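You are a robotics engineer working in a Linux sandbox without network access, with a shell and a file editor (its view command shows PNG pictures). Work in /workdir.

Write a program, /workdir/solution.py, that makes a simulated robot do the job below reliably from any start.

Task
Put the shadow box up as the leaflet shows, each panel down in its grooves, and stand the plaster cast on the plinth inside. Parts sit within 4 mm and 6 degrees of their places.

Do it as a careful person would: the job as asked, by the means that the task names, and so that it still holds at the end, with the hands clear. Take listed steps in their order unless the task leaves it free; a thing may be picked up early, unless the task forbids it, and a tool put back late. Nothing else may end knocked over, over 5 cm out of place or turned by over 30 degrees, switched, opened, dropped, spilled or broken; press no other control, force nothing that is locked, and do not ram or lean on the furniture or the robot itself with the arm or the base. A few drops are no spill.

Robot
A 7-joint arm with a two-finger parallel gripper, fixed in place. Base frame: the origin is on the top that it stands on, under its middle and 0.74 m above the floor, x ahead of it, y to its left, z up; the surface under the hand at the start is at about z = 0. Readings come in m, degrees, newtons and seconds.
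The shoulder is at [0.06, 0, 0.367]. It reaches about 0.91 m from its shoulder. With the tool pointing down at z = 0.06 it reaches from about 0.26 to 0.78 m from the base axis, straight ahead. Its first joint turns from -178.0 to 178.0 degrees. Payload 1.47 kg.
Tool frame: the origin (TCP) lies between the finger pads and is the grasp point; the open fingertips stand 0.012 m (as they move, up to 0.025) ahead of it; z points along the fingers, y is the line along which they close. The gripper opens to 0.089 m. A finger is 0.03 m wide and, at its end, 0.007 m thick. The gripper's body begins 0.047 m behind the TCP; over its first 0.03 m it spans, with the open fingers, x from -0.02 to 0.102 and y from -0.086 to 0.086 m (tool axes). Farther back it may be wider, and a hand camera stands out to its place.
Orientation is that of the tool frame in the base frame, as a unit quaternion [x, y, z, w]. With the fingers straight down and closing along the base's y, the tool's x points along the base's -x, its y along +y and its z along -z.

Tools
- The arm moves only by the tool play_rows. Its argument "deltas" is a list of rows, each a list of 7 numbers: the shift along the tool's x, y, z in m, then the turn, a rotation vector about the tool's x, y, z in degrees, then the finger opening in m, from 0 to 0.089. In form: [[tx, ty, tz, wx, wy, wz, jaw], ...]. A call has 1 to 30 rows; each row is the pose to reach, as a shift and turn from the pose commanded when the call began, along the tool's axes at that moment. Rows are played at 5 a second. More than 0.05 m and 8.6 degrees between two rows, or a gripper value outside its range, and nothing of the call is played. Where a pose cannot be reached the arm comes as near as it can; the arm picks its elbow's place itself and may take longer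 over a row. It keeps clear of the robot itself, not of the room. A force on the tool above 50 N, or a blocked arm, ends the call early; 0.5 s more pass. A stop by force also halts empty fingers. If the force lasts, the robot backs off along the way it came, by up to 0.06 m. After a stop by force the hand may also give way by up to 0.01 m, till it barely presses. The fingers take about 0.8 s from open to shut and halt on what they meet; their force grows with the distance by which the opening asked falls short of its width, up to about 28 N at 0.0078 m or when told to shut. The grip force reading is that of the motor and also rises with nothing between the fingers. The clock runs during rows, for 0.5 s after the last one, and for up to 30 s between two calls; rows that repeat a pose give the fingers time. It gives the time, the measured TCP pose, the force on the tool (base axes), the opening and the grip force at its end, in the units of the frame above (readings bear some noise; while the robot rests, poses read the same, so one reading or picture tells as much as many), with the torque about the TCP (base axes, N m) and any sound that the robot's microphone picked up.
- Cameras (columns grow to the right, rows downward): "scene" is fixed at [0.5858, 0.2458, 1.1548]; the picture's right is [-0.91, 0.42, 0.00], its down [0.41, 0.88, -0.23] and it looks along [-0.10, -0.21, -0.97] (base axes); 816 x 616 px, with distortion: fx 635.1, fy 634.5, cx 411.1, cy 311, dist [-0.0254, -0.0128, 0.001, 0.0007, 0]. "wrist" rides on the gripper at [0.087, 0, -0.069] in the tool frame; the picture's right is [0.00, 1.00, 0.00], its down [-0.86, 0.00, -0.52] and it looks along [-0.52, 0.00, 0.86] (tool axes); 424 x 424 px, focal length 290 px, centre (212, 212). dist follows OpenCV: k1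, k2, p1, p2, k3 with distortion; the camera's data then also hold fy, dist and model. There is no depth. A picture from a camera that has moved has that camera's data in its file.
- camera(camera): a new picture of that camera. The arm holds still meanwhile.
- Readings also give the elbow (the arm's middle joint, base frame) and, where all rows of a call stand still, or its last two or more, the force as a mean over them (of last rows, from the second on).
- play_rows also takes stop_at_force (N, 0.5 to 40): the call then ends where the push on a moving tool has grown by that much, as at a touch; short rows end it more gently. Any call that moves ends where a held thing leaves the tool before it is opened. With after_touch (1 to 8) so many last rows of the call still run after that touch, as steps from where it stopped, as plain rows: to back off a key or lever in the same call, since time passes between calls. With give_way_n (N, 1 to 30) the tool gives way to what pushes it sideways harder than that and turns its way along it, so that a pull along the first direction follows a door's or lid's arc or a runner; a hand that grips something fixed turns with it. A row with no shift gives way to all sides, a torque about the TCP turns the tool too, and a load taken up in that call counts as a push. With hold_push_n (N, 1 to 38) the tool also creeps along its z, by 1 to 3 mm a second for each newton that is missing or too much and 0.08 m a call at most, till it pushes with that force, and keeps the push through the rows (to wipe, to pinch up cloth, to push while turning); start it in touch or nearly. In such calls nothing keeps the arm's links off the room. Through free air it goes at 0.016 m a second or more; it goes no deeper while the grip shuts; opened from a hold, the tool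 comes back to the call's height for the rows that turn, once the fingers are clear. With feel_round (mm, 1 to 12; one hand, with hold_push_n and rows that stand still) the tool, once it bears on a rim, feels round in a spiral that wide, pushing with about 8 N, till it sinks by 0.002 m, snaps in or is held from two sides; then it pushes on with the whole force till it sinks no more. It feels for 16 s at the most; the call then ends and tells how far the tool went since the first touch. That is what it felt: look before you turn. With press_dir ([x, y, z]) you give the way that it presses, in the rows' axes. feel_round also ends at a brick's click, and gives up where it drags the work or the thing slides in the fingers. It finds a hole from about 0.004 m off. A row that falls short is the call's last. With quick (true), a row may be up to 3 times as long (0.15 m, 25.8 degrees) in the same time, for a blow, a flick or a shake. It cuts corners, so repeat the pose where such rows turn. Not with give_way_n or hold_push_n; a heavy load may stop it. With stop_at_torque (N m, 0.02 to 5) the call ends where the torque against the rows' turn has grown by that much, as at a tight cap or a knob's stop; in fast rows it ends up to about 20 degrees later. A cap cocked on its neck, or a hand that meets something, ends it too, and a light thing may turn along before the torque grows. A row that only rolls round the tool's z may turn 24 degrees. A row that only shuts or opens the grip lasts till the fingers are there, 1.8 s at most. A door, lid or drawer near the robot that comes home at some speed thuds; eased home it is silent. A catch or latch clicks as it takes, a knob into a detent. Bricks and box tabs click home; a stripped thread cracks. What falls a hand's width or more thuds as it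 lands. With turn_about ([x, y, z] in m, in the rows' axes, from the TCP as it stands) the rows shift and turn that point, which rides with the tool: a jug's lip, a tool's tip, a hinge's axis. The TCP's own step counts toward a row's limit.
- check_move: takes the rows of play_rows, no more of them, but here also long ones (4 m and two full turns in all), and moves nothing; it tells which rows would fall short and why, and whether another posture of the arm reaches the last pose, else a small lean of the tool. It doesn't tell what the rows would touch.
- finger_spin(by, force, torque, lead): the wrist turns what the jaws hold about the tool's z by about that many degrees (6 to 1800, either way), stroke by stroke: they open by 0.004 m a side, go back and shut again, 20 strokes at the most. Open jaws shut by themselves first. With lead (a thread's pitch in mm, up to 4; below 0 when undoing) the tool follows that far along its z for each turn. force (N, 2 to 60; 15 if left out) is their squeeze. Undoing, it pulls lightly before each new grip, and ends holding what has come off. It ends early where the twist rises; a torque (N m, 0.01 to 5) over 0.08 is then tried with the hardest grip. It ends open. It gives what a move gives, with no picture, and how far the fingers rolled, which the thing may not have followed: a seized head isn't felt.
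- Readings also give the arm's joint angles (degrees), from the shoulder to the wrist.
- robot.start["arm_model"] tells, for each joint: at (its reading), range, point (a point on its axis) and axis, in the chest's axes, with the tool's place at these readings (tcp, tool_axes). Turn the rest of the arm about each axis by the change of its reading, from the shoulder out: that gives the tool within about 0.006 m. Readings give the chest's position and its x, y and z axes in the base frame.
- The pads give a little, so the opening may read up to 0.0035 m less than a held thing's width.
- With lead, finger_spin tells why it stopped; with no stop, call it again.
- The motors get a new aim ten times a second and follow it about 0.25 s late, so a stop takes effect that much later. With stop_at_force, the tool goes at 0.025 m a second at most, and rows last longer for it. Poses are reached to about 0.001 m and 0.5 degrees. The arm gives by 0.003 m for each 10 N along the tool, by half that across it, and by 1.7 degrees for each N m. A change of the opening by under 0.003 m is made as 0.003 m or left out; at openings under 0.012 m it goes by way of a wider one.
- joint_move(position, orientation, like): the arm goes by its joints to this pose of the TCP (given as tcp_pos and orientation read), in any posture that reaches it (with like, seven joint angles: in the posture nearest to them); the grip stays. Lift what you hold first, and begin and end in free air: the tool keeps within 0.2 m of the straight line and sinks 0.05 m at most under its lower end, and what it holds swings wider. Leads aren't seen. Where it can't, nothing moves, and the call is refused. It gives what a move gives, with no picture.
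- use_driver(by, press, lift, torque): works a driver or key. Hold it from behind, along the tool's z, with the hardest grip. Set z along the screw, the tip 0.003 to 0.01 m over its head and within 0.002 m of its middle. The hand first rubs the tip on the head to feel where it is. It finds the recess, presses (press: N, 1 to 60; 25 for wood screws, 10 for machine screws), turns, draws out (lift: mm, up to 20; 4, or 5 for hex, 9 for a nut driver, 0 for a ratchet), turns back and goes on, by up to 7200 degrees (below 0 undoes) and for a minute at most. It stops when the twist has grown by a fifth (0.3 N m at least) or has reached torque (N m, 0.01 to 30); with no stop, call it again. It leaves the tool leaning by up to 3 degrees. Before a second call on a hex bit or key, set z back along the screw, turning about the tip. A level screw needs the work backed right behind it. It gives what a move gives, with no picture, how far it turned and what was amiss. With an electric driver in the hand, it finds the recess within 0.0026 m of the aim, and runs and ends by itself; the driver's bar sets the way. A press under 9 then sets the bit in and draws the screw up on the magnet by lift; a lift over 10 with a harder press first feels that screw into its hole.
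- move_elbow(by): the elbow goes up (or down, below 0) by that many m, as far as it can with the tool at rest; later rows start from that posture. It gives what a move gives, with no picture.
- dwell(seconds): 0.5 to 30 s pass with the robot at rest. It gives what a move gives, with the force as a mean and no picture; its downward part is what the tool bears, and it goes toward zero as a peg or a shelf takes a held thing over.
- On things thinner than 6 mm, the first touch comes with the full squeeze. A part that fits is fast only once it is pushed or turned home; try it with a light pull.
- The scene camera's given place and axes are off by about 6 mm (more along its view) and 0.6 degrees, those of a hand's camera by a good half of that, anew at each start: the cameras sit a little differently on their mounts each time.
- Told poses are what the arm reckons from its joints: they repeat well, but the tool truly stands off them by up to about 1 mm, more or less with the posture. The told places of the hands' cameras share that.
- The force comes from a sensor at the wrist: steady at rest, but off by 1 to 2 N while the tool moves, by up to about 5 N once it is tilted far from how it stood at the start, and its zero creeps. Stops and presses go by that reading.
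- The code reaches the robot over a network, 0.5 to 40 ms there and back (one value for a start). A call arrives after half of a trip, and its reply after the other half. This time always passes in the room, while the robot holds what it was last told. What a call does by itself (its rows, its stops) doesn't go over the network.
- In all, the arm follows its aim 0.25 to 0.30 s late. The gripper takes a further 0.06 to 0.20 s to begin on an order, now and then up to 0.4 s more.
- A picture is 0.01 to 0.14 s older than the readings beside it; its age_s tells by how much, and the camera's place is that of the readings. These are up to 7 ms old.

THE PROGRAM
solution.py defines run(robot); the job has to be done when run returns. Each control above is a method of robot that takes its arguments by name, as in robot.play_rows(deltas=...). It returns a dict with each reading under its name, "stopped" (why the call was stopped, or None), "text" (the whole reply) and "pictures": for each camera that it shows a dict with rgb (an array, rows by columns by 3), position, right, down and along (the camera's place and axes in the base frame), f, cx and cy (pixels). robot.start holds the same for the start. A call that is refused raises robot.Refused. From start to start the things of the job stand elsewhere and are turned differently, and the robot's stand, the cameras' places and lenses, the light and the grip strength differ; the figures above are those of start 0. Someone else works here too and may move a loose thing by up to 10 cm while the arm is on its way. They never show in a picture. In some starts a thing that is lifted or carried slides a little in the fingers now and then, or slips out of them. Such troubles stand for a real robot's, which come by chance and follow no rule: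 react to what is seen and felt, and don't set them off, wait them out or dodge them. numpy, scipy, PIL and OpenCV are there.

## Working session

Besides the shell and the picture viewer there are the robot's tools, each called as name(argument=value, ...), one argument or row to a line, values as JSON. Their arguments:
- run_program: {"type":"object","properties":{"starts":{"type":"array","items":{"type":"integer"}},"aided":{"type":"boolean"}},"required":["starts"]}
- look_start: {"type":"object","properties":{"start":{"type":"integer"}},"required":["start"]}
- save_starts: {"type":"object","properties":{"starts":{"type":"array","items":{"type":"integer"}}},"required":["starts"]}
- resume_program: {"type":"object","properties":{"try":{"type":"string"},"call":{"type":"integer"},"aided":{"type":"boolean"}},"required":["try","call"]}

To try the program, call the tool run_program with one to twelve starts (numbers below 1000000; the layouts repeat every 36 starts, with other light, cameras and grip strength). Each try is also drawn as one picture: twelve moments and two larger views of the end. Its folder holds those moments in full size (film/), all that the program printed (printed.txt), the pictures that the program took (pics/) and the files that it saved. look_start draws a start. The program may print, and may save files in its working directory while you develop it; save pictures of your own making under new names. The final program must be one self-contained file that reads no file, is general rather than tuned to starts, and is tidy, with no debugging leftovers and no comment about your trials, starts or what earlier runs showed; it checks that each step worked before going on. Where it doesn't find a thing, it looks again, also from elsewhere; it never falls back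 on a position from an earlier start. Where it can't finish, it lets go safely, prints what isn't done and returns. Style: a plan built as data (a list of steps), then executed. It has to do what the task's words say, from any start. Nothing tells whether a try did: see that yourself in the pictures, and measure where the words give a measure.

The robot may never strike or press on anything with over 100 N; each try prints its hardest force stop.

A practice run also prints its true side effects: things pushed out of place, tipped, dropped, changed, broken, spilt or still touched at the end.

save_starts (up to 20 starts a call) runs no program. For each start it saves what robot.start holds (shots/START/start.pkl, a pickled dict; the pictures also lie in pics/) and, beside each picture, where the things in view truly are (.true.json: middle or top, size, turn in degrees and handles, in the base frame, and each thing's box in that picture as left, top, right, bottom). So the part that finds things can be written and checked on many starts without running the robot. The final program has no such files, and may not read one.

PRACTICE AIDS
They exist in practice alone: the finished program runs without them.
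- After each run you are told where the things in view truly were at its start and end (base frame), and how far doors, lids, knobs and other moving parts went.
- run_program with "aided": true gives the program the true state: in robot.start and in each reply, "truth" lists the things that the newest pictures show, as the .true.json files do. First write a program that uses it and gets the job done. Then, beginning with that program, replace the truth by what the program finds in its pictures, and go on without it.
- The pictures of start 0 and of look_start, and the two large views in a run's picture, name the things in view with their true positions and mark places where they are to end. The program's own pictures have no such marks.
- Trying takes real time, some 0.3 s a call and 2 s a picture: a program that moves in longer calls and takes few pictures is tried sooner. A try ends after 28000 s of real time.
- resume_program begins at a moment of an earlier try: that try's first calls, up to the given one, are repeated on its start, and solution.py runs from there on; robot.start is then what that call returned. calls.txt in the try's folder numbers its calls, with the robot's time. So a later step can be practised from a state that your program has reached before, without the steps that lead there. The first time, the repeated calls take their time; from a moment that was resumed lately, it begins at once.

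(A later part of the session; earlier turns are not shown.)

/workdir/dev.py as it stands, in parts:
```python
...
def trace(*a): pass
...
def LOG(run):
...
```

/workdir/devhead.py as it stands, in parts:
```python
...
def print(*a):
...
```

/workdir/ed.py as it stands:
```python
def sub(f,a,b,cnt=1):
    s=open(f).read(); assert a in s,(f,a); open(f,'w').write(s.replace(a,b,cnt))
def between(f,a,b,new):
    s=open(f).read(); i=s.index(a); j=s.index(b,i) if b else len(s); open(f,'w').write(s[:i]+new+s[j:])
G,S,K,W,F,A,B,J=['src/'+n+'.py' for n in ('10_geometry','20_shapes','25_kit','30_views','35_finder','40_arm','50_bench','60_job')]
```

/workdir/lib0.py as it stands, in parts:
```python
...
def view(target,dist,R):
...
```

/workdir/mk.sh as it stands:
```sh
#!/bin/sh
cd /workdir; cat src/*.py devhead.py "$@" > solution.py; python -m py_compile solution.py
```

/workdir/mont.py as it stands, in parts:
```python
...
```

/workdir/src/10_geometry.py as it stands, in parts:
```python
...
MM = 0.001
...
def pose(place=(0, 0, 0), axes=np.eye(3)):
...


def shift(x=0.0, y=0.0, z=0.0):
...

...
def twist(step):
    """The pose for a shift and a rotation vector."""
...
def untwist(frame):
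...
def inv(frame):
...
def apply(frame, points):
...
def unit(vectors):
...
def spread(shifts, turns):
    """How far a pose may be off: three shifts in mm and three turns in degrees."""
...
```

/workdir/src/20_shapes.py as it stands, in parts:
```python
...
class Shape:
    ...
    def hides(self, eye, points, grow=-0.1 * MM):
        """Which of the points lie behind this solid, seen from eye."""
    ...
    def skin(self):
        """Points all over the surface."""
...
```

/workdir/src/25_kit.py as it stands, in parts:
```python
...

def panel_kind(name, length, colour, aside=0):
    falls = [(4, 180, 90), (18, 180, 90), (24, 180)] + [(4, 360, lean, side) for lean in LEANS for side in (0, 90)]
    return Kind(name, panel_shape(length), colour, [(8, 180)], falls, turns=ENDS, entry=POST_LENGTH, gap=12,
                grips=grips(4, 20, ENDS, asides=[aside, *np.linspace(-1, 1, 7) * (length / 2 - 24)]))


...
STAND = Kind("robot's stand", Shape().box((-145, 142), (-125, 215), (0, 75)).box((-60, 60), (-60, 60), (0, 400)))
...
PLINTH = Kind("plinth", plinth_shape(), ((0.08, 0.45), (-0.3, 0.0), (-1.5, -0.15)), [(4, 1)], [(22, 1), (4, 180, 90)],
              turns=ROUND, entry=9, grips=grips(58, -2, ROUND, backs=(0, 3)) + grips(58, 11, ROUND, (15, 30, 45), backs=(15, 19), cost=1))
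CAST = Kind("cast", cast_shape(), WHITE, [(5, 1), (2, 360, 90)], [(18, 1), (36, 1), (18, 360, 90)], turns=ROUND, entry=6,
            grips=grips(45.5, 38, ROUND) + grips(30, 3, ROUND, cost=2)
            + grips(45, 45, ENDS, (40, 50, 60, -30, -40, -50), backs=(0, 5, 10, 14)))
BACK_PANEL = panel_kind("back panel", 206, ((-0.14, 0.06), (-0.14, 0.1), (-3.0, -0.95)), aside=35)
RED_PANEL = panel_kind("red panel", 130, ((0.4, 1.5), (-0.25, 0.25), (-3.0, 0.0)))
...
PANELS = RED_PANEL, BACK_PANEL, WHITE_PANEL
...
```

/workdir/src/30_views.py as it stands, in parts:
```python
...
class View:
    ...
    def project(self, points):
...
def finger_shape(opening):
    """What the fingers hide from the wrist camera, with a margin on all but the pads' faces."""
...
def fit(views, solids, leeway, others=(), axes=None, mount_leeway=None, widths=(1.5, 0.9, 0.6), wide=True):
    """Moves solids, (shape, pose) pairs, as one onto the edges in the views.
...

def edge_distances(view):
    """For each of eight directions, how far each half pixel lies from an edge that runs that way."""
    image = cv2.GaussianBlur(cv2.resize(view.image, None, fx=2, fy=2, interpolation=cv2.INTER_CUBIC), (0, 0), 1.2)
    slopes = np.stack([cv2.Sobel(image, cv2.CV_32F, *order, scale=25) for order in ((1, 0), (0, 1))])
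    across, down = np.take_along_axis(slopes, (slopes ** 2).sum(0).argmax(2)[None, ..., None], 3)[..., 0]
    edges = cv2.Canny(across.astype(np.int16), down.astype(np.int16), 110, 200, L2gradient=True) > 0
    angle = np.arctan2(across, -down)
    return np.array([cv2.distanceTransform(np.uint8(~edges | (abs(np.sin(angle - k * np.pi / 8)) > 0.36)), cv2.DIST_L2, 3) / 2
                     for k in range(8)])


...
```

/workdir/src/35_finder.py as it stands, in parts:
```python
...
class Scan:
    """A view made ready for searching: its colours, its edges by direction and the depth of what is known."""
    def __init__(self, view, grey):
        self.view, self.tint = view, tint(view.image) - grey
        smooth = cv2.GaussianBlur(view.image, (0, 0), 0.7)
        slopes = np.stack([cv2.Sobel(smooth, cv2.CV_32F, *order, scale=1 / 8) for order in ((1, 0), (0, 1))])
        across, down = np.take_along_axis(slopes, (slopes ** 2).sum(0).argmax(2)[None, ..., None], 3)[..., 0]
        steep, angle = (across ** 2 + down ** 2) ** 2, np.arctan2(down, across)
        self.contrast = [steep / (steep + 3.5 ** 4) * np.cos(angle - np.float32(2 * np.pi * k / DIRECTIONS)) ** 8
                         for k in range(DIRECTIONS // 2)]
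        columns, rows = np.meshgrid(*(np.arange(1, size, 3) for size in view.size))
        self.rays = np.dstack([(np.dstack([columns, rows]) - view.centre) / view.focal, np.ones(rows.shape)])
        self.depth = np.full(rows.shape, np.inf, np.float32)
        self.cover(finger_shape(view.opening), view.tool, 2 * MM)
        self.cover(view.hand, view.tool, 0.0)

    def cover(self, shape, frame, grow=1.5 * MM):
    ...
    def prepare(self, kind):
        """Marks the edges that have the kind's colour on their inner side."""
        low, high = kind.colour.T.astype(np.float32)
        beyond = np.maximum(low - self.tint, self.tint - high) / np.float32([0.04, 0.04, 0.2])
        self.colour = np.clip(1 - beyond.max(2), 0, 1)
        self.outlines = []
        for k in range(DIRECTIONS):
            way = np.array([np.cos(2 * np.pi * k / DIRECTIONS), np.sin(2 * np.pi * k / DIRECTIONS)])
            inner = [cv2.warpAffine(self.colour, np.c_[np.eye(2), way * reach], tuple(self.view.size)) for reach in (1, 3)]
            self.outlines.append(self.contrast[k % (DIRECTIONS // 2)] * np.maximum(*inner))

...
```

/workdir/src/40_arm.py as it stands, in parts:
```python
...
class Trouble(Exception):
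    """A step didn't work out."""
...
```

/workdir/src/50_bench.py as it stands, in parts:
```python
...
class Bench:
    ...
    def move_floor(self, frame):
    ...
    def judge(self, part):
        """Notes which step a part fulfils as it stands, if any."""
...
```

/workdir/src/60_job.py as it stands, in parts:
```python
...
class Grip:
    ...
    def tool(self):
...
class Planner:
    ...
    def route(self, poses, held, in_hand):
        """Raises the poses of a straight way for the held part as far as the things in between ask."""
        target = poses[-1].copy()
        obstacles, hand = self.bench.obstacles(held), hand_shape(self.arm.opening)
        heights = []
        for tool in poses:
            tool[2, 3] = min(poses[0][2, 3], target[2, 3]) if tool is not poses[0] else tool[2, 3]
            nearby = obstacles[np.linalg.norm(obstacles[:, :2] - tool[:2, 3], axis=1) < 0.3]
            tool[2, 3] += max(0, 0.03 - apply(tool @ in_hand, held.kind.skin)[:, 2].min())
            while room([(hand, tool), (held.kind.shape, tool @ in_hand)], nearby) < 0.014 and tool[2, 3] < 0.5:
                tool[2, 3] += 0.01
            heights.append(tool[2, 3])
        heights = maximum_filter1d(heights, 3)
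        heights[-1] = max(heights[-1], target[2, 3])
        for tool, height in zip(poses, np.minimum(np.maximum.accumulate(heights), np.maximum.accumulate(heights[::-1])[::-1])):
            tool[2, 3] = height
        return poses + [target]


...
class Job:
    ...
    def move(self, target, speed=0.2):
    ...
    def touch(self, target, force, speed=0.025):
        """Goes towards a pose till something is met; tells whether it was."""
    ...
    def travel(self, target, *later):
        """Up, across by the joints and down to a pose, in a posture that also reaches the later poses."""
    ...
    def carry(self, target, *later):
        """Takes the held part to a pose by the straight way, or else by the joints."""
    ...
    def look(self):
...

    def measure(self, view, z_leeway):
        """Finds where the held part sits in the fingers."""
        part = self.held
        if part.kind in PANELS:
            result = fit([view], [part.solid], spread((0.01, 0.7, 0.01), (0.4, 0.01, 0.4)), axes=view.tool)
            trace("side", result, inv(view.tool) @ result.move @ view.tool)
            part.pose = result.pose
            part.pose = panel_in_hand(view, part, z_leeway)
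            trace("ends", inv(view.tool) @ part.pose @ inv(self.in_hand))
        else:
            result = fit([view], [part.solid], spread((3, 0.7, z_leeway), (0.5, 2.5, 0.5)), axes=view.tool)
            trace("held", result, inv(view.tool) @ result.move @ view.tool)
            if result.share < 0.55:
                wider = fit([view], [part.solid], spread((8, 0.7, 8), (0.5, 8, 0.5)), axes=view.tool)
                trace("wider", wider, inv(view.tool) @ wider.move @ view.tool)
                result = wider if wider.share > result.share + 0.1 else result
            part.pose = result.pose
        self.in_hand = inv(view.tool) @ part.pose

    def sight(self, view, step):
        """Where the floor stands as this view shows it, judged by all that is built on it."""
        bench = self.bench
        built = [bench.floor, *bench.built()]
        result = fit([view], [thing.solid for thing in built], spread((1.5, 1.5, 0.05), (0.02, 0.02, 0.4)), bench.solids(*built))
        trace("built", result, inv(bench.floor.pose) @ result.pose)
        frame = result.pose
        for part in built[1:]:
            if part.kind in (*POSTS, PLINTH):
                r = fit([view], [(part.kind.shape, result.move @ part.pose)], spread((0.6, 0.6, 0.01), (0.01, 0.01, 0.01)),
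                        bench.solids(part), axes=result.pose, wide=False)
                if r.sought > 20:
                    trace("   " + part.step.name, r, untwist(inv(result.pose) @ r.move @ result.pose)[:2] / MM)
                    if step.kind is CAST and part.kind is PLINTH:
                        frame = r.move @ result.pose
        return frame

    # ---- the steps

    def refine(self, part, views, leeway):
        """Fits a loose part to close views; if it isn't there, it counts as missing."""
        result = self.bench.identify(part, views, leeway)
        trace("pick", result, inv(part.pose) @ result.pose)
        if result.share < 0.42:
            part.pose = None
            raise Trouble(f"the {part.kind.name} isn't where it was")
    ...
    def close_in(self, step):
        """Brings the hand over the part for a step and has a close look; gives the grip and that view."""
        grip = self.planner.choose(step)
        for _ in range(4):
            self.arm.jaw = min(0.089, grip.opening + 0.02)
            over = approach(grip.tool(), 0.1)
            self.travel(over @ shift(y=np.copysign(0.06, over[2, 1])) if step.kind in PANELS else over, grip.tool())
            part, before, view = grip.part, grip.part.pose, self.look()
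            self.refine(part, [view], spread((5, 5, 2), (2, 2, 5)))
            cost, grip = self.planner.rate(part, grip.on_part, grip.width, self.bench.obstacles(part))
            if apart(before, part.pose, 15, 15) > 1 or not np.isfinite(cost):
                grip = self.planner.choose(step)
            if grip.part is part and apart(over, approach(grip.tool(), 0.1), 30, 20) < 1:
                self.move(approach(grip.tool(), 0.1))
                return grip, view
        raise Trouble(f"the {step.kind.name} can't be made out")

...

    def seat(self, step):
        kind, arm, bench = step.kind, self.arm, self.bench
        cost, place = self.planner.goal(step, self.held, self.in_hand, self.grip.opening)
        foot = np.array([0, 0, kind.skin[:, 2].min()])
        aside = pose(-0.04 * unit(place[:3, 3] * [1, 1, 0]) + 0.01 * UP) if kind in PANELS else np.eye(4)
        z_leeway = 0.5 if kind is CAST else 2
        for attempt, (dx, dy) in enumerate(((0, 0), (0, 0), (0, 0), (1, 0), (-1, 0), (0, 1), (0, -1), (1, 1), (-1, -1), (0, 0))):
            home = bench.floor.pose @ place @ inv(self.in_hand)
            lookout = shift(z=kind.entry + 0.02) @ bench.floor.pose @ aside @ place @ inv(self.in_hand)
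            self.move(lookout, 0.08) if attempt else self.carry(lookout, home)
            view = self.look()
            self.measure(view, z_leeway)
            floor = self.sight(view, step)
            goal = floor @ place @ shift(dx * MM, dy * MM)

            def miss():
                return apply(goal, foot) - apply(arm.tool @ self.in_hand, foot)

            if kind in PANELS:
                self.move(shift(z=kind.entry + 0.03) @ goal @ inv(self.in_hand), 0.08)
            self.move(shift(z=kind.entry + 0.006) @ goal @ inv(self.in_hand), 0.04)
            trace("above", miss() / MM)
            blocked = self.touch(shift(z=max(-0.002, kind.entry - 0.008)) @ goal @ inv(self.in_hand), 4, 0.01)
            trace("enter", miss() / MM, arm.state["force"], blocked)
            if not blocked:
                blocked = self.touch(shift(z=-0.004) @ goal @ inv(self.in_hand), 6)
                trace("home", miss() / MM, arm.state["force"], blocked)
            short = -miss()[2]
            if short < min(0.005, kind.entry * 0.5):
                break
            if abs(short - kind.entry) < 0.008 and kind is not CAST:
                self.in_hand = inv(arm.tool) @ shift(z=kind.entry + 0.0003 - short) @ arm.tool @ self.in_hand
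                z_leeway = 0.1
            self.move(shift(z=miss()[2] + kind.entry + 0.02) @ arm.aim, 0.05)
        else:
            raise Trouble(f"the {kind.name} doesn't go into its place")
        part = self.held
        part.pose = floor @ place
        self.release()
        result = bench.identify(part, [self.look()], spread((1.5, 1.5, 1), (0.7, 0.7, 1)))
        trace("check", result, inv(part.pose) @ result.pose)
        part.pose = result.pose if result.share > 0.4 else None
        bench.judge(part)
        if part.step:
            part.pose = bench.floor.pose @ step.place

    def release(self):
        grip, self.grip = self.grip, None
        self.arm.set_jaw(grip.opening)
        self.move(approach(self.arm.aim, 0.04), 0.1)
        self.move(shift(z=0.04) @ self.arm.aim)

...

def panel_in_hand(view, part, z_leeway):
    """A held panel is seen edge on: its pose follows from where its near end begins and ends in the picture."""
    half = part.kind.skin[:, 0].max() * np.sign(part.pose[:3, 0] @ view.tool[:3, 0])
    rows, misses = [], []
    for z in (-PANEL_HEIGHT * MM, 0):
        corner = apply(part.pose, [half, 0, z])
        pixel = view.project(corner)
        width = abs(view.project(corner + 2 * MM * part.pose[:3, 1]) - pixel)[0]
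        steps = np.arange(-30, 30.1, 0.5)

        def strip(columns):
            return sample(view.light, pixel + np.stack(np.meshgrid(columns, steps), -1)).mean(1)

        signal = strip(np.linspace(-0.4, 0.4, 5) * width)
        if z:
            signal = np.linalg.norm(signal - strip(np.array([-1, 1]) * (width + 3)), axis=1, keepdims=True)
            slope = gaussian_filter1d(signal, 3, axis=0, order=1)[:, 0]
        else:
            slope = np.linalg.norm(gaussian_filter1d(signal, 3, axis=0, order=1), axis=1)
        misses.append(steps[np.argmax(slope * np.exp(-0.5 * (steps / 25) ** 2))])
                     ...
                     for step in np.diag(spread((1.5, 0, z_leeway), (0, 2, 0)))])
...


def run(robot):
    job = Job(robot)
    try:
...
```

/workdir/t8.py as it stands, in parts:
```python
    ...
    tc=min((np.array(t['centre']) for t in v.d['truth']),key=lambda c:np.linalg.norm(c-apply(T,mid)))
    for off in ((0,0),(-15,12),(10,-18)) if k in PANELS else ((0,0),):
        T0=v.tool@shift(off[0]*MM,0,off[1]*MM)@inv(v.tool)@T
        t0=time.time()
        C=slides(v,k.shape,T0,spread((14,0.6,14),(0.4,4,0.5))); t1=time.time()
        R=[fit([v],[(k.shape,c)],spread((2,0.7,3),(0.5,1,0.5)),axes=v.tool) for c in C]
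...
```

View /workdir/tmp/o.png

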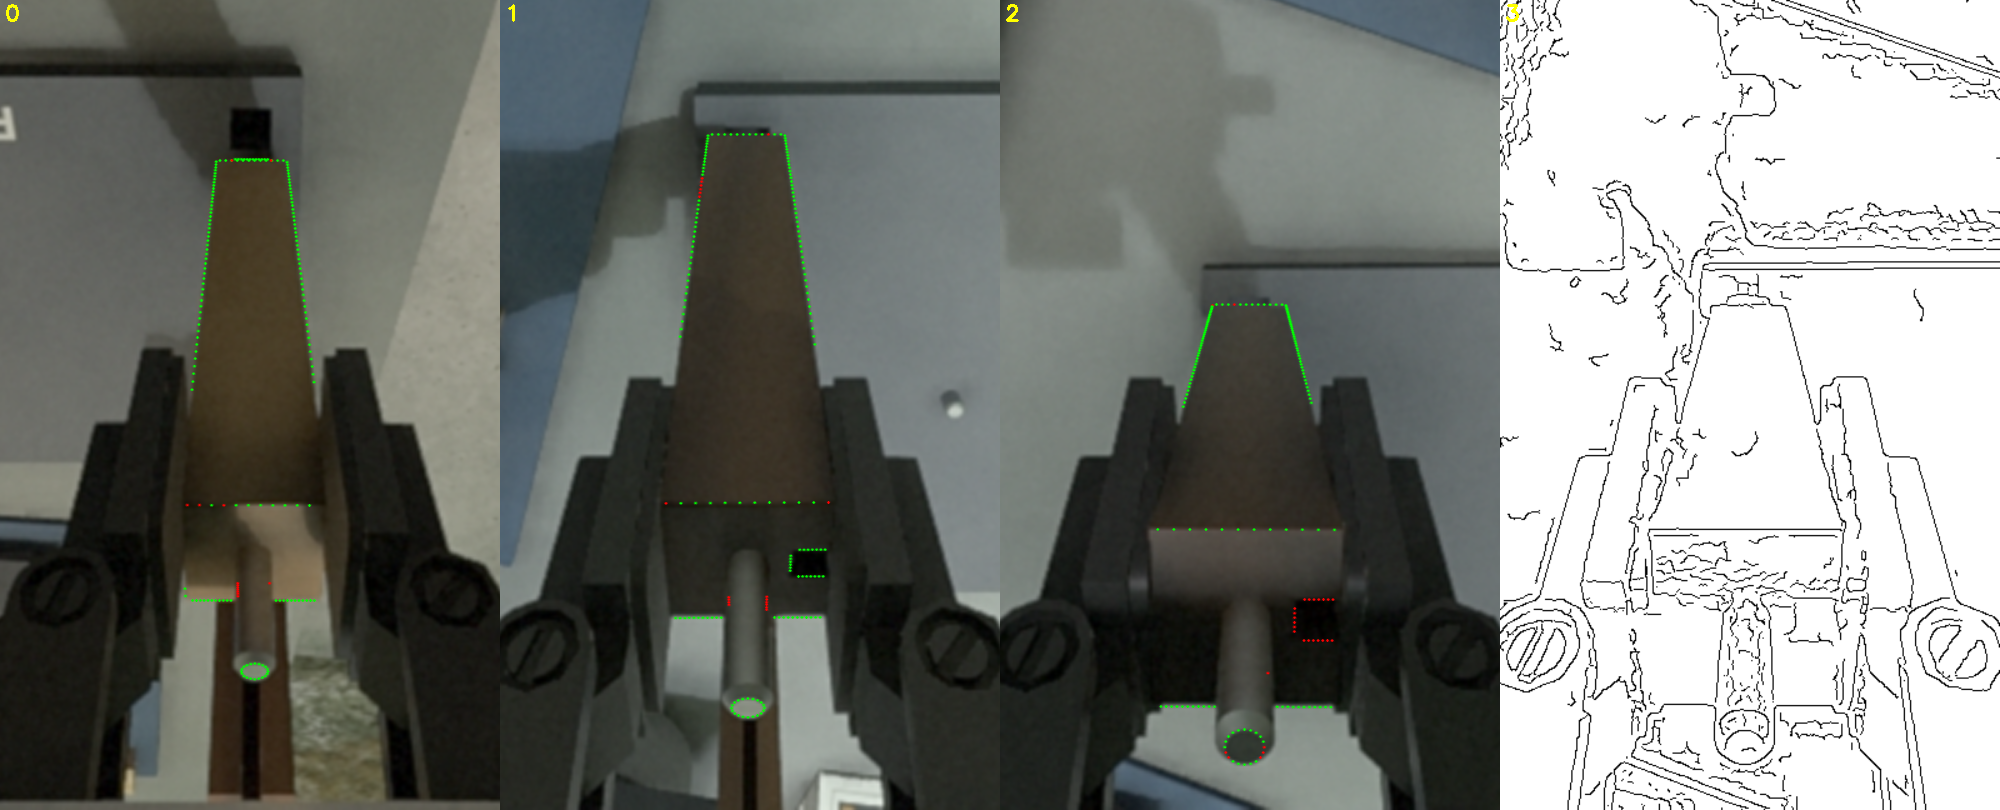

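```bash
cd /workdir && export OMP_NUM_THREADS=1 OPENBLAS_NUM_THREADS=1 && python - <<'E'
from ed import *
between(W,'def edge_distances',None,'''def gradient(image, blur):
    """The slopes across and down a picture, in the colour that changes most."""
    smooth = cv2.GaussianBlur(image, (0, 0), blur)
    slopes = np.stack([cv2.Sobel(smooth, cv2.CV_32F, *order, scale=1 / 8) for order in ((1, 0), (0, 1))])
    return np.take_along_axis(slopes, (slopes ** 2).sum(0).argmax(2)[None, ..., None], 3)[..., 0]


def edge_distances(view):
    """For each of eight directions, how far each half pixel lies from a sharp edge that runs that way."""
    image = cv2.resize(view.image, None, fx=2, fy=2, interpolation=cv2.INTER_CUBIC)
    across, down = gradient(image, 1.2)
    edges = cv2.Canny(np.int16(200 * across), np.int16(200 * down), 100, 150, L2gradient=True) > 0
    edges &= np.hypot(across, down) > np.hypot(*gradient(image, 5)) + 0.4
    angle = np.arctan2(across, -down)
    return np.array([cv2.distanceTransform(np.uint8(~edges | (abs(np.sin(angle - k * np.pi / 8)) > 0.36)), cv2.DIST_L2, 3) / 2
                     for k in range(8)])


def slides(view, shape, frame, leeway):
    """The likeliest poses of a held solid, which may have slid far between the pads."""
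    distances, fingers = edge_distances(view), Scan(view, 0).depth
    eye, in_hand = apply(inv(frame), view.camera[:3, 3]), inv(view.tool) @ frame
    points, tangents, _ = shape.edges(eye)
    shown = ~shape.hides(eye, points)
    points, runs = apply(in_hand, points[shown]), 0.1 * MM * tangents[shown] @ in_hand[:3, :3].T
    pixels = view.project(apply(view.tool, points))
    spaced = np.unique(np.rint(pixels / 3), axis=0, return_index=True)[1]
    spaced = spaced[::len(spaced) // 300 + 1]
    runs /= np.linalg.norm(view.project(apply(view.tool, points + runs)) - pixels, axis=1, keepdims=True) + 0.02
    points, runs = points[spaced].T.astype(np.float32), runs[spaced].T.astype(np.float32)
    camera, limit = inv(view.camera) @ view.tool, 2 * view.size[0] - 3
    random = np.random.default_rng(0)
    steps = random.normal(size=(16000, 6)) * leeway
    steps[0] = 0
    for width, keep in ((4, 300), (3, 150), (2, 80), (1.3, 50), (1, 30), (0.8, 30)):
        axes = (camera[:3, :3] @ Rotation.from_rotvec(steps[:, 3:]).as_matrix()).astype(np.float32)
        seen, moved = axes @ points + apply(camera, steps[:, :3]).astype(np.float32)[..., None], axes @ runs
        depth = np.maximum(seen[:, 2], 0.01)
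        rays = seen[:, :2].swapaxes(0, 1) / depth
        across, down = view.focal * (moved[:, :2].swapaxes(0, 1) - rays * moved[:, 2]) / depth
        x, y = np.clip(2 * (view.focal * rays + np.float32(view.centre)[:, None, None]) + 1, 0, limit).astype(np.int32)
        visible = (np.minimum(x, y) > 0) & (np.maximum(x, y) < limit) & (depth < fingers[y // 6, x // 6])
        way = np.rint(np.arctan2(down, across) * (8 / np.pi)).astype(np.int32) % 8
        gains = np.exp(-0.5 * (distances[way, y, x] / width) ** 2) - 0.4
        best = steps[np.argsort(-(visible * gains * np.hypot(across, down)).sum(1))[:4000]]
        cells = np.rint(best[:, [0, 2]] / 0.008).astype(int) @ [100, 1]
        rank = np.tril(cells[:, None] == cells, -1).sum(1)
        leaders, best = best[rank == 0], best[rank < keep // 8][:keep]
        jitter = np.minimum(leeway, spread((0.5, 0.15, 0.7), (0.1, 0.35, 0.15)) * width)
        steps = np.repeat(best, 3000 // keep, 0)
        steps = np.r_[best, steps + random.normal(size=steps.shape) * jitter]
    return [view.tool @ twist(step) @ in_hand for step in leaders[:6]]


''')
between(F,"        smooth = cv2.GaussianBlur(view.image, (0, 0), 0.7)","        steep, angle","        across, down = gradient(view.image, 0.7)\n")
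E
sed -i 's/(10,-18))/(-8,-18))/' t8.py; timeout 500 python -u t8.py
```

```text
(17, 72) 41 back panel (0, 0) coarse [-0.5  0.2 50.7] fine [-1.3  0.6  0.2] pitch -0.1 sh 0.80 [20, 19, 20, 8, 45, 16] 1.5 0.3
(17, 72) 41 back panel (-15, 12) coarse [-0.8  0.6 -1.5] fine [-1.3  0.5  0.1] pitch -0.1 sh 0.80 [46, 45, 37, 45, 20, 22] 1.0 0.3
(17, 72) 41 back panel (-8, -18) coarse [-1.5  0.7  0.8] fine [-1.3  0.6  0.1] pitch -0.1 sh 0.80 [45, 20, 21, 18, 46, 45] 1.0 0.3
(17, 72) 45 red panel (0, 0) coarse [0.4 0.7 1.1] fine [0.4 0.5 0.3] pitch -0.2 sh 0.74 [34, 36, 36, 36, 32, 34] 1.7 0.3
(17, 72) 45 red panel (-15, 12) coarse [ 1.3  0.6 -0. ] fine [0.4 0.5 0.3] pitch -0.2 sh 0.74 [35, 35, 36, 34, 6, 25] 1.1 0.2
(17, 72) 45 red panel (-8, -18) coarse [1.4 0.5 0.9] fine [ 0.4  0.5 -0.1] pitch -0.1 sh 0.76 [34, 38, 34, 36, 35, 36] 1.3 0.3
(17, 72) 56 white panel (0, 0) coarse [-0.7 -1.6  3.9] fine [-0.7 -1.4  1.8] pitch -0.5 sh 0.82 [44, 44, 24, 38, 38, 44] 1.5 0.3
(17, 72) 56 white panel (-15, 12) coarse [-0.8 -1.7  1.1] fine [-0.9 -1.4  1.3] pitch -0.2 sh 0.82 [45, 45, 45, 42, 38, 16] 1.3 0.4
(17, 72) 56 white panel (-8, -18) coarse [-0.8 -1.8  3.9] fine [-0.9 -1.4  1.6] pitch -0.3 sh 0.82 [45, 44, 44, 44, 43, 40] 1.6 0.4
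(16, 42) 40 back panel (0, 0) coarse [-2.6  0.7  4.1] fine [-1.1  0.4  0.2] pitch 0.2 sh 0.78 [49, 15, 49, 17, 13, 11] 1.4 0.4
(16, 42) 40 back panel (-15, 12) coarse [-2.1  0.5  3.9] fine [-1.   0.4 -0.5] pitch 0.3 sh 0.78 [49, 50, 31, 49, 44, 50] 1.0 0.4
(16, 42) 40 back panel (-8, -18) coarse [-2.7  0.2 49.1] fine [-1.   0.4 -0.3] pitch 0.3 sh 0.77 [15, 16, 49, 48, 17, 18] 1.3 0.3
(16, 42) 44 red panel (0, 0) coarse [-1.   0.8  5.6] fine [-2.1  0.8  1.4] pitch 1.1 sh 0.73 [29, 30, 16, 24, 34, 14] 1.1 0.4
(16, 42) 44 red panel (-15, 12) coarse [-0.7  0.4  4.7] fine [-0.6  0.6  4.1] pitch -0.7 sh 0.71 [29, 28, 28, 23, 28, 22] 1.5 0.3
(16, 42) 44 red panel (-8, -18) coarse [-2.7  0.4 48.6] fine [-2.8  1.2 28.4] pitch 3.4 sh 0.69 [14, 30, 28, 9, 28, 31] 1.0 0.3
(16, 42) 48 white panel (0, 0) coarse [-0.9 -1.2 -0.5] fine [-0.6 -1.2  1.8] pitch -0.1 sh 0.73 [38, 37, 42, 36, 40, 37] 1.1 0.3
(16, 42) 48 white panel (-15, 12) coarse [ 0.6 -1.4 -2.5] fine [-0.6 -1.2  1.9] pitch -0.1 sh 0.72 [37, 39, 37, 40, 38, 16] 0.8 0.2
(16, 42) 48 white panel (-8, -18) coarse [-0.2 -1.1  2.9] fine [-0.5 -1.2  1.6] pitch -0.1 sh 0.71 [39, 37, 37, 39, 7, 8] 1.1 0.3
(18, 77) 24 end post (0, 0) coarse [-23.6   3.8  60.8] fine [-18.4  -1.4  40.5] pitch -3.1 sh 0.45 [0, -3, 5, -3, -3, 0] 0.8 0.2
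(18, 81) 19 corner post (0, 0) coarse [0.1 0.5 0.4] fine [-0.   0.5  0.8] pitch -0.5 sh 0.82 [43, 42, 43, 42, 13, 42] 1.0 0.5
```

```bash
cd /workdir && export OMP_NUM_THREADS=1 OPENBLAS_NUM_THREADS=1 && python - <<'E'
from ed import *
sub(W,"def slides(view, shape, frame, leeway):","def slides(view, shape, frame, leeway):")
sub(W,"    steps = random.normal(size=(16000, 6)) * leeway\n    steps[0] = 0\n","    steps = random.normal(size=(16000, 6)) * leeway\n    steps[:, [0, 2]] = random.uniform(-1, 1, (len(steps), 2)) * leeway[[0, 2]]\n")
sub(W,"        steps = np.r_[best, steps + random.normal(size=steps.shape) * jitter]\n","        steps = np.r_[best, steps + random.normal(size=steps.shape) * jitter]\n        steps = steps[(abs(steps) < leeway)[:, [0, 2]].all(1)]\n")
E
sed -i 's/C=slides(v,k.shape,T0,spread((14,0.6,14),(0.4,4,0.5)))/C=slides(v,k.shape,shift(z=-0.01)@T0,spread((26,0.6,22),(0.4,4,0.5)))/; s/(0,0),(-15,12),(-8,-18))/(0,0),(-15,-12),(-8,-24))/' t8.py; timeout 500 python -u t8.py
```

```text
(17, 72) 41 back panel (0, 0) coarse [-1.3 -1.   2.3] fine [-1.3  0.5  0.3] pitch -0.1 sh 0.80 [45, 44, 45, 45, 2, 2] 1.3 0.5
(17, 72) 41 back panel (-15, -12) coarse [-0.3  1.2  1.4] fine [-1.3  0.5 -0. ] pitch -0.0 sh 0.80 [45, 46, 31, 44, 45, 31] 0.9 0.5
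(17, 72) 41 back panel (-8, -24) coarse [-0.6 -0.  33.9] fine [-1.3  0.5  0.4] pitch -0.1 sh 0.80 [20, 45, 45, 45, 19, 2] 1.3 0.3
(17, 72) 45 red panel (0, 0) coarse [0.7 0.4 1. ] fine [ 0.4  0.5 -0.2] pitch -0.1 sh 0.75 [35, 36, 37, 36, 35, 28] 1.3 0.4
(17, 72) 45 red panel (-15, -12) coarse [0.5 0.5 1.8] fine [0.3 0.5 0.4] pitch -0.2 sh 0.74 [36, 35, 34, 36, 33, 36] 1.6 0.3
(17, 72) 45 red panel (-8, -24) coarse [1.6 0.7 0.3] fine [ 0.4  0.5 -0.1] pitch -0.1 sh 0.75 [34, 36, 37, 36, 10, 9] 1.3 0.3
(17, 72) 56 white panel (0, 0) coarse [-1.3 -1.3  1.9] fine [-0.9 -1.4  1.3] pitch -0.2 sh 0.82 [45, 44, 38, 45, 19, 45] 1.2 0.3
(17, 72) 56 white panel (-15, -12) coarse [-1.4 -1.4  1.3] fine [-0.9 -1.4  1.3] pitch -0.2 sh 0.82 [45, 39, 39, 44, 37, 38] 1.6 0.3
(17, 72) 56 white panel (-8, -24) coarse [-0.4 -1.4  4.9] fine [-0.9 -1.4  1.2] pitch -0.2 sh 0.82 [44, 45, 42, 39, 38, 45] 1.3 0.3
(16, 42) 40 back panel (0, 0) coarse [-2.1  0.9  3.7] fine [-1.2  0.4  0.8] pitch 0.1 sh 0.78 [49, 49, 16, 49, 11, 13] 1.2 0.4
(16, 42) 40 back panel (-15, -12) coarse [-2.3  0.5  5.8] fine [-1.1  0.4  0.6] pitch 0.2 sh 0.78 [49, 50, 49, 31, 32, 48] 1.2 0.4
(16, 42) 40 back panel (-8, -24) coarse [-1.1  0.4  1.7] fine [-1.1  0.4  1.1] pitch 0.0 sh 0.79 [49, 49, 10, 11, 34, 50] 1.1 0.4
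(16, 42) 44 red panel (0, 0) coarse [-1.6  0.7  6.5] fine [-0.2  0.9  0.5] pitch -1.1 sh 0.75 [28, 32, 34, 35, 31, 36] 1.1 0.4
(16, 42) 44 red panel (-15, -12) coarse [-1.4  0.4  7.3] fine [-0.4  0.7  1. ] pitch -1.4 sh 0.71 [28, 29, 35, 15, 19, 31] 1.0 0.3
(16, 42) 44 red panel (-8, -24) coarse [-1.9  0.4  5.5] fine [-2.7  1.2 26.5] pitch 2.9 sh 0.66 [29, 30, 26, 29, 29, 20] 1.0 0.3
(16, 42) 48 white panel (0, 0) coarse [ 0.4 -1.4  3.7] fine [-0.6 -1.2  2. ] pitch -0.1 sh 0.72 [39, 38, 41, 35, 39, 36] 1.0 0.3
(16, 42) 48 white panel (-15, -12) coarse [-1.6 -1.1  5.4] fine [-0.6 -1.2  1.6] pitch -0.0 sh 0.73 [38, 38, 41, 38, 38, 38] 1.1 0.3
(16, 42) 48 white panel (-8, -24) coarse [-0.2 -1.4  1.9] fine [-0.6 -1.2  2.1] pitch -0.2 sh 0.72 [39, 39, 37, 38, 40, 15] 1.0 0.4
(18, 77) 24 end post (0, 0) coarse [0.  1.1 0.8] fine [0.9 0.8 0.2] pitch -0.8 sh 0.84 [42, 42, 42, 41, 41, 41] 1.2 0.4
(18, 81) 19 corner post (0, 0) coarse [0.2 0.6 0.5] fine [-0.1  0.6  0.8] pitch -0.5 sh 0.83 [44, 43, 43, 19, 43, 12] 1.0 0.4
```

```bash
cd /workdir && export OMP_NUM_THREADS=1 OPENBLAS_NUM_THREADS=1 && awk '/== back panel/{f=1} f' runs/018_start73/trace.txt | grep -v review | cut -c1-260 | head -14; python - <<'E'
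from dev import *
L=LOG((18,73))
for n,k,r in L[-4:]: print(n,np.round(r['tcp_pos'],3),r['orientation'],r['joint angles'])
E
grep -h -i "refus" runs/01[4-8]*/calls.txt | cut -c1-400 | head -5; tail -3 runs/018_start73/calls.txt | cut -c1-400
```

```text
== back panel
  t271 v40 choose: 0.0354 [ 35. 0. -20. 180. 0. 0.] 0.0280
  t277 v41 pick: share 0.32 sup 149 [10.29 -1.59 -0.08 1.98 -0.07 0.03]
back panel: the back panel isn't where it was
== back panel
  t285 v44 find: back panel 1.1094 [120.82 363.07 148.68 2.18 0.76 46.76]
  t285 v44    fit: share 0.34 sup 294 [120.4 364.65 148.77 1.89 0.64 46.38]
  t310 v51 find: back panel 1.2899 [ -0.3 249.76 177.8 -9.84 1.39 -0.91]
  t310 v51    fit: share 0.39 sup 272 [ 2.98 243.99 169.88 -7.8 1.29 -0.33]
== back panel
  t310 v51 choose: 0.4671 [-35. 0. -20. 0. 180. 0.] 0.0280
back panel: a move was refused (it found no way there; nothing moved)
== back panel
  t310 v51 choose: 0.4671 [-35. 0. -20. 0. 180. 0.] 0.0280
joint_move [0.36 0.17 0.48] [0.93, 0.213, 0.291, -0.07] [33.4, -53.1, -1.1, 146.9, -5.5, 51.7, 8.7]
joint_move [0.4  0.03 0.48] [0.953, 0.029, 0.301, -0.009] [4.4, -55.1, 0.0, 147.8, -0.6, 52.2, 1.1]
joint_move [ 0.38 -0.13  0.48] [0.941, -0.157, 0.296, 0.047] [-23.1, -54.1, -0.5, 147.3, 3.3, 52.0, -5.8]
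joint_move [ 0.3  -0.26  0.48] [0.893, -0.336, 0.28, 0.105] [-49.8, -50.8, -0.4, 145.8, 6.2, 50.8, -11.4]
192 308.2 s camera
193 310.1 s joint_move
194 310.3 s camera
```

```bash
cd /workdir && export OMP_NUM_THREADS=1 OPENBLAS_NUM_THREADS=1 && python - <<'E'
from ed import *
sub(F,'''        self.cover(finger_shape(view.opening), view.tool, 2 * MM)
''','''        self.cover(STAND.shape, np.eye(4), 6 * MM)
        self.off_robot = cv2.resize(np.isinf(self.depth).astype(np.float32), tuple(view.size))
        self.cover(finger_shape(view.opening), view.tool, 2 * MM)
''')
sub(F,"np.clip(1 - beyond.max(2), 0, 1)\n","np.clip(1 - beyond.max(2), 0, 1) * self.off_robot\n")
sub(K,"def panel_kind(name, length, colour, aside=0):","def panel_kind(name, length, colour):")
sub(K,"asides=[aside, *np","asides=[length / 2 - 55, *np")
sub(K,", aside=35)",")")
sub(J,"            self.travel(over @ shift(y=np.copysign(0.06, over[2, 1])) if step.kind in PANELS else over, grip.tool())\n","            self.travel(over, grip.tool())\n")
between(J,"def panel_in_hand","def run(robot)","")
between(J,"    def measure(self","    def sight(self",'''    def measure(self, view, z_leeway):
        """Finds where the held part sits in the fingers; it may have slid since the last look."""
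        part = self.held
        result = fit([view], [part.solid], spread((2, 0.7, z_leeway), (0.5, 1.5, 0.5)), axes=view.tool)
        trace("held", result, inv(view.tool) @ result.move @ view.tool)
        sagged = shift(z=-0.01) @ view.tool @ inv(self.grip.on_part)
        starts = slides(view, part.kind.shape, sagged, spread((26, 0.6, 22), (0.4, 8 if part.kind is CAST else 4, 0.5)))
        other = max((fit([view], [(part.kind.shape, start)], spread((2, 0.7, 3), (0.5, 1.5, 0.5)), axes=view.tool) for start in starts),
                    key=lambda way: way.score)
        trace("slid", other, inv(view.tool) @ other.pose @ inv(self.in_hand), round(other.score), round(result.score))
        part.pose = (other if other.score > result.score + max(3, 0.15 * result.score) else result).pose
        self.in_hand = inv(view.tool) @ part.pose

''')
between(J,"    def sight(self","    # ---- the steps",'''    def sight(self, view, step):
        """Where the floor stands as this view shows it, judged by all that is built on it."""
        bench = self.bench
        built = [bench.floor, *bench.built()]
        solids, others = [thing.solid for thing in built], bench.solids(*built)
        result = fit([view], solids, spread((1.5, 1.5, 0.05), (0.02, 0.02, 0.4)), others)
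        trace("built", result, inv(bench.floor.pose) @ result.pose)
        if result.share < 0.5:
            wider = fit([view], solids, spread((8, 8, 0.05), (0.02, 0.02, 3)), others)
            trace("WIDER", wider, inv(bench.floor.pose) @ wider.pose)
            if wider.share > result.share + 0.15:
                bench.move_floor(wider.pose)
                return wider.pose
        if step.kind is CAST:
            plinth = next(part for part in built if part.kind is PLINTH)
            found = fit([view], [(PLINTH.shape, result.move @ plinth.pose)], spread((0.6, 0.6, 0.01), (0.01, 0.01, 0.01)),
                        bench.solids(plinth), axes=result.pose, wide=False)
            trace("plinth", found, untwist(inv(result.pose) @ found.move @ result.pose)[:2] / MM)
            return found.move @ result.pose if found.sought > 20 else result.pose
        return result.pose

''')
between(J,"    def seat(self","    def release(self",'''    def seat(self, step):
        """Lowers the held part into its place by sight and touch, lets go and checks how it sits."""
        kind, arm, bench = step.kind, self.arm, self.bench
        _, place = self.planner.goal(step, self.held, self.in_hand, self.grip.opening)
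        foot = np.array([0, 0, kind.skin[:, 2].min()])
        aside = pose(-0.04 * unit(place[:3, 3] * [1, 1, 0])) if kind in PANELS else np.eye(4)
        z_leeway = 0.5 if kind is CAST else 2
        for attempt, (dx, dy) in enumerate(((0, 0), (0, 0), (0, 0), (1, 0), (-1, 0), (0, 1), (0, -1), (1, 1), (-1, -1), (0, 0))):
            home = bench.floor.pose @ place @ inv(self.in_hand)
            lookout = shift(z=kind.entry + 0.03) @ bench.floor.pose @ aside @ place @ inv(self.in_hand)
            self.move(lookout, 0.08) if attempt else self.carry(lookout, home)
            view = self.look()
            self.measure(view, z_leeway)
            floor = self.sight(view, step)
            goal = floor @ place @ shift(dx * MM, dy * MM)
            home = goal @ inv(self.in_hand)
            self.move(shift(z=kind.entry + 0.025) @ home, 0.08)
            for height, force, speed in ((kind.entry + 0.006, 5, 0.025), (max(-0.002, kind.entry - 0.008), 4, 0.01), (-0.006, 6, 0.025)):
                blocked = self.touch(shift(z=height) @ home, force, speed)
                miss = apply(arm.tool @ self.in_hand, foot) - apply(goal, foot)
                trace("down", miss / MM, arm.state["force"], blocked)
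                if blocked:
                    break
            if miss[2] < 0.4 * kind.entry + 0.5 * MM:
                break
            z_leeway = 2
            if abs(miss[2] - kind.entry) < 0.008 and kind is not CAST:
                self.in_hand = inv(arm.tool) @ shift(z=kind.entry + 0.3 * MM - miss[2]) @ arm.tool @ self.in_hand
                z_leeway = 0.1
            self.move(shift(z=max(0.02, kind.entry + 0.025 - miss[2])) @ arm.aim, 0.05)
        else:
            raise Trouble(f"the {kind.name} doesn't go into its place")
        part = self.held
        part.pose = floor @ place
        self.release()
        self.check(part, self.look())

    def check(self, part, view):
        """Notes whether a part that has just been put in is seen to sit in its place."""
        bench = self.bench
        result = fit([view], [part.solid], spread((1, 1, 1), (0.5, 0.5, 1)), bench.solids(part))
        trace("check", result, inv(part.pose) @ result.pose)
        part.pose = result.pose if result.share > 0.4 else None
        bench.judge(part)
        if part.step:
            part.pose = bench.floor.pose @ part.step.place

''')
sub(J,"nearby) < 0.014 and","nearby) < 0.025 and")
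sub(J,"max(0, 0.03 - apply(tool @ in_hand","max(0, 0.04 - apply(tool @ in_hand")
E
grep -n "def room" -A8 src/60_job.py | head -12; ./mk.sh
```

```text
33:def room(solids, obstacles):
34-    """How far the obstacle points keep from the solids, up to 3 cm."""
35-    least = 0.03
36-    for shape, frame in solids:
37-        low, high = shape.bounds()
38-        points = apply(inv(frame), obstacles)
39-        least = shape.distance(points[((points > low - least) & (points < high + least)).all(1)]).min(initial=least)
40-    return least
41-
```

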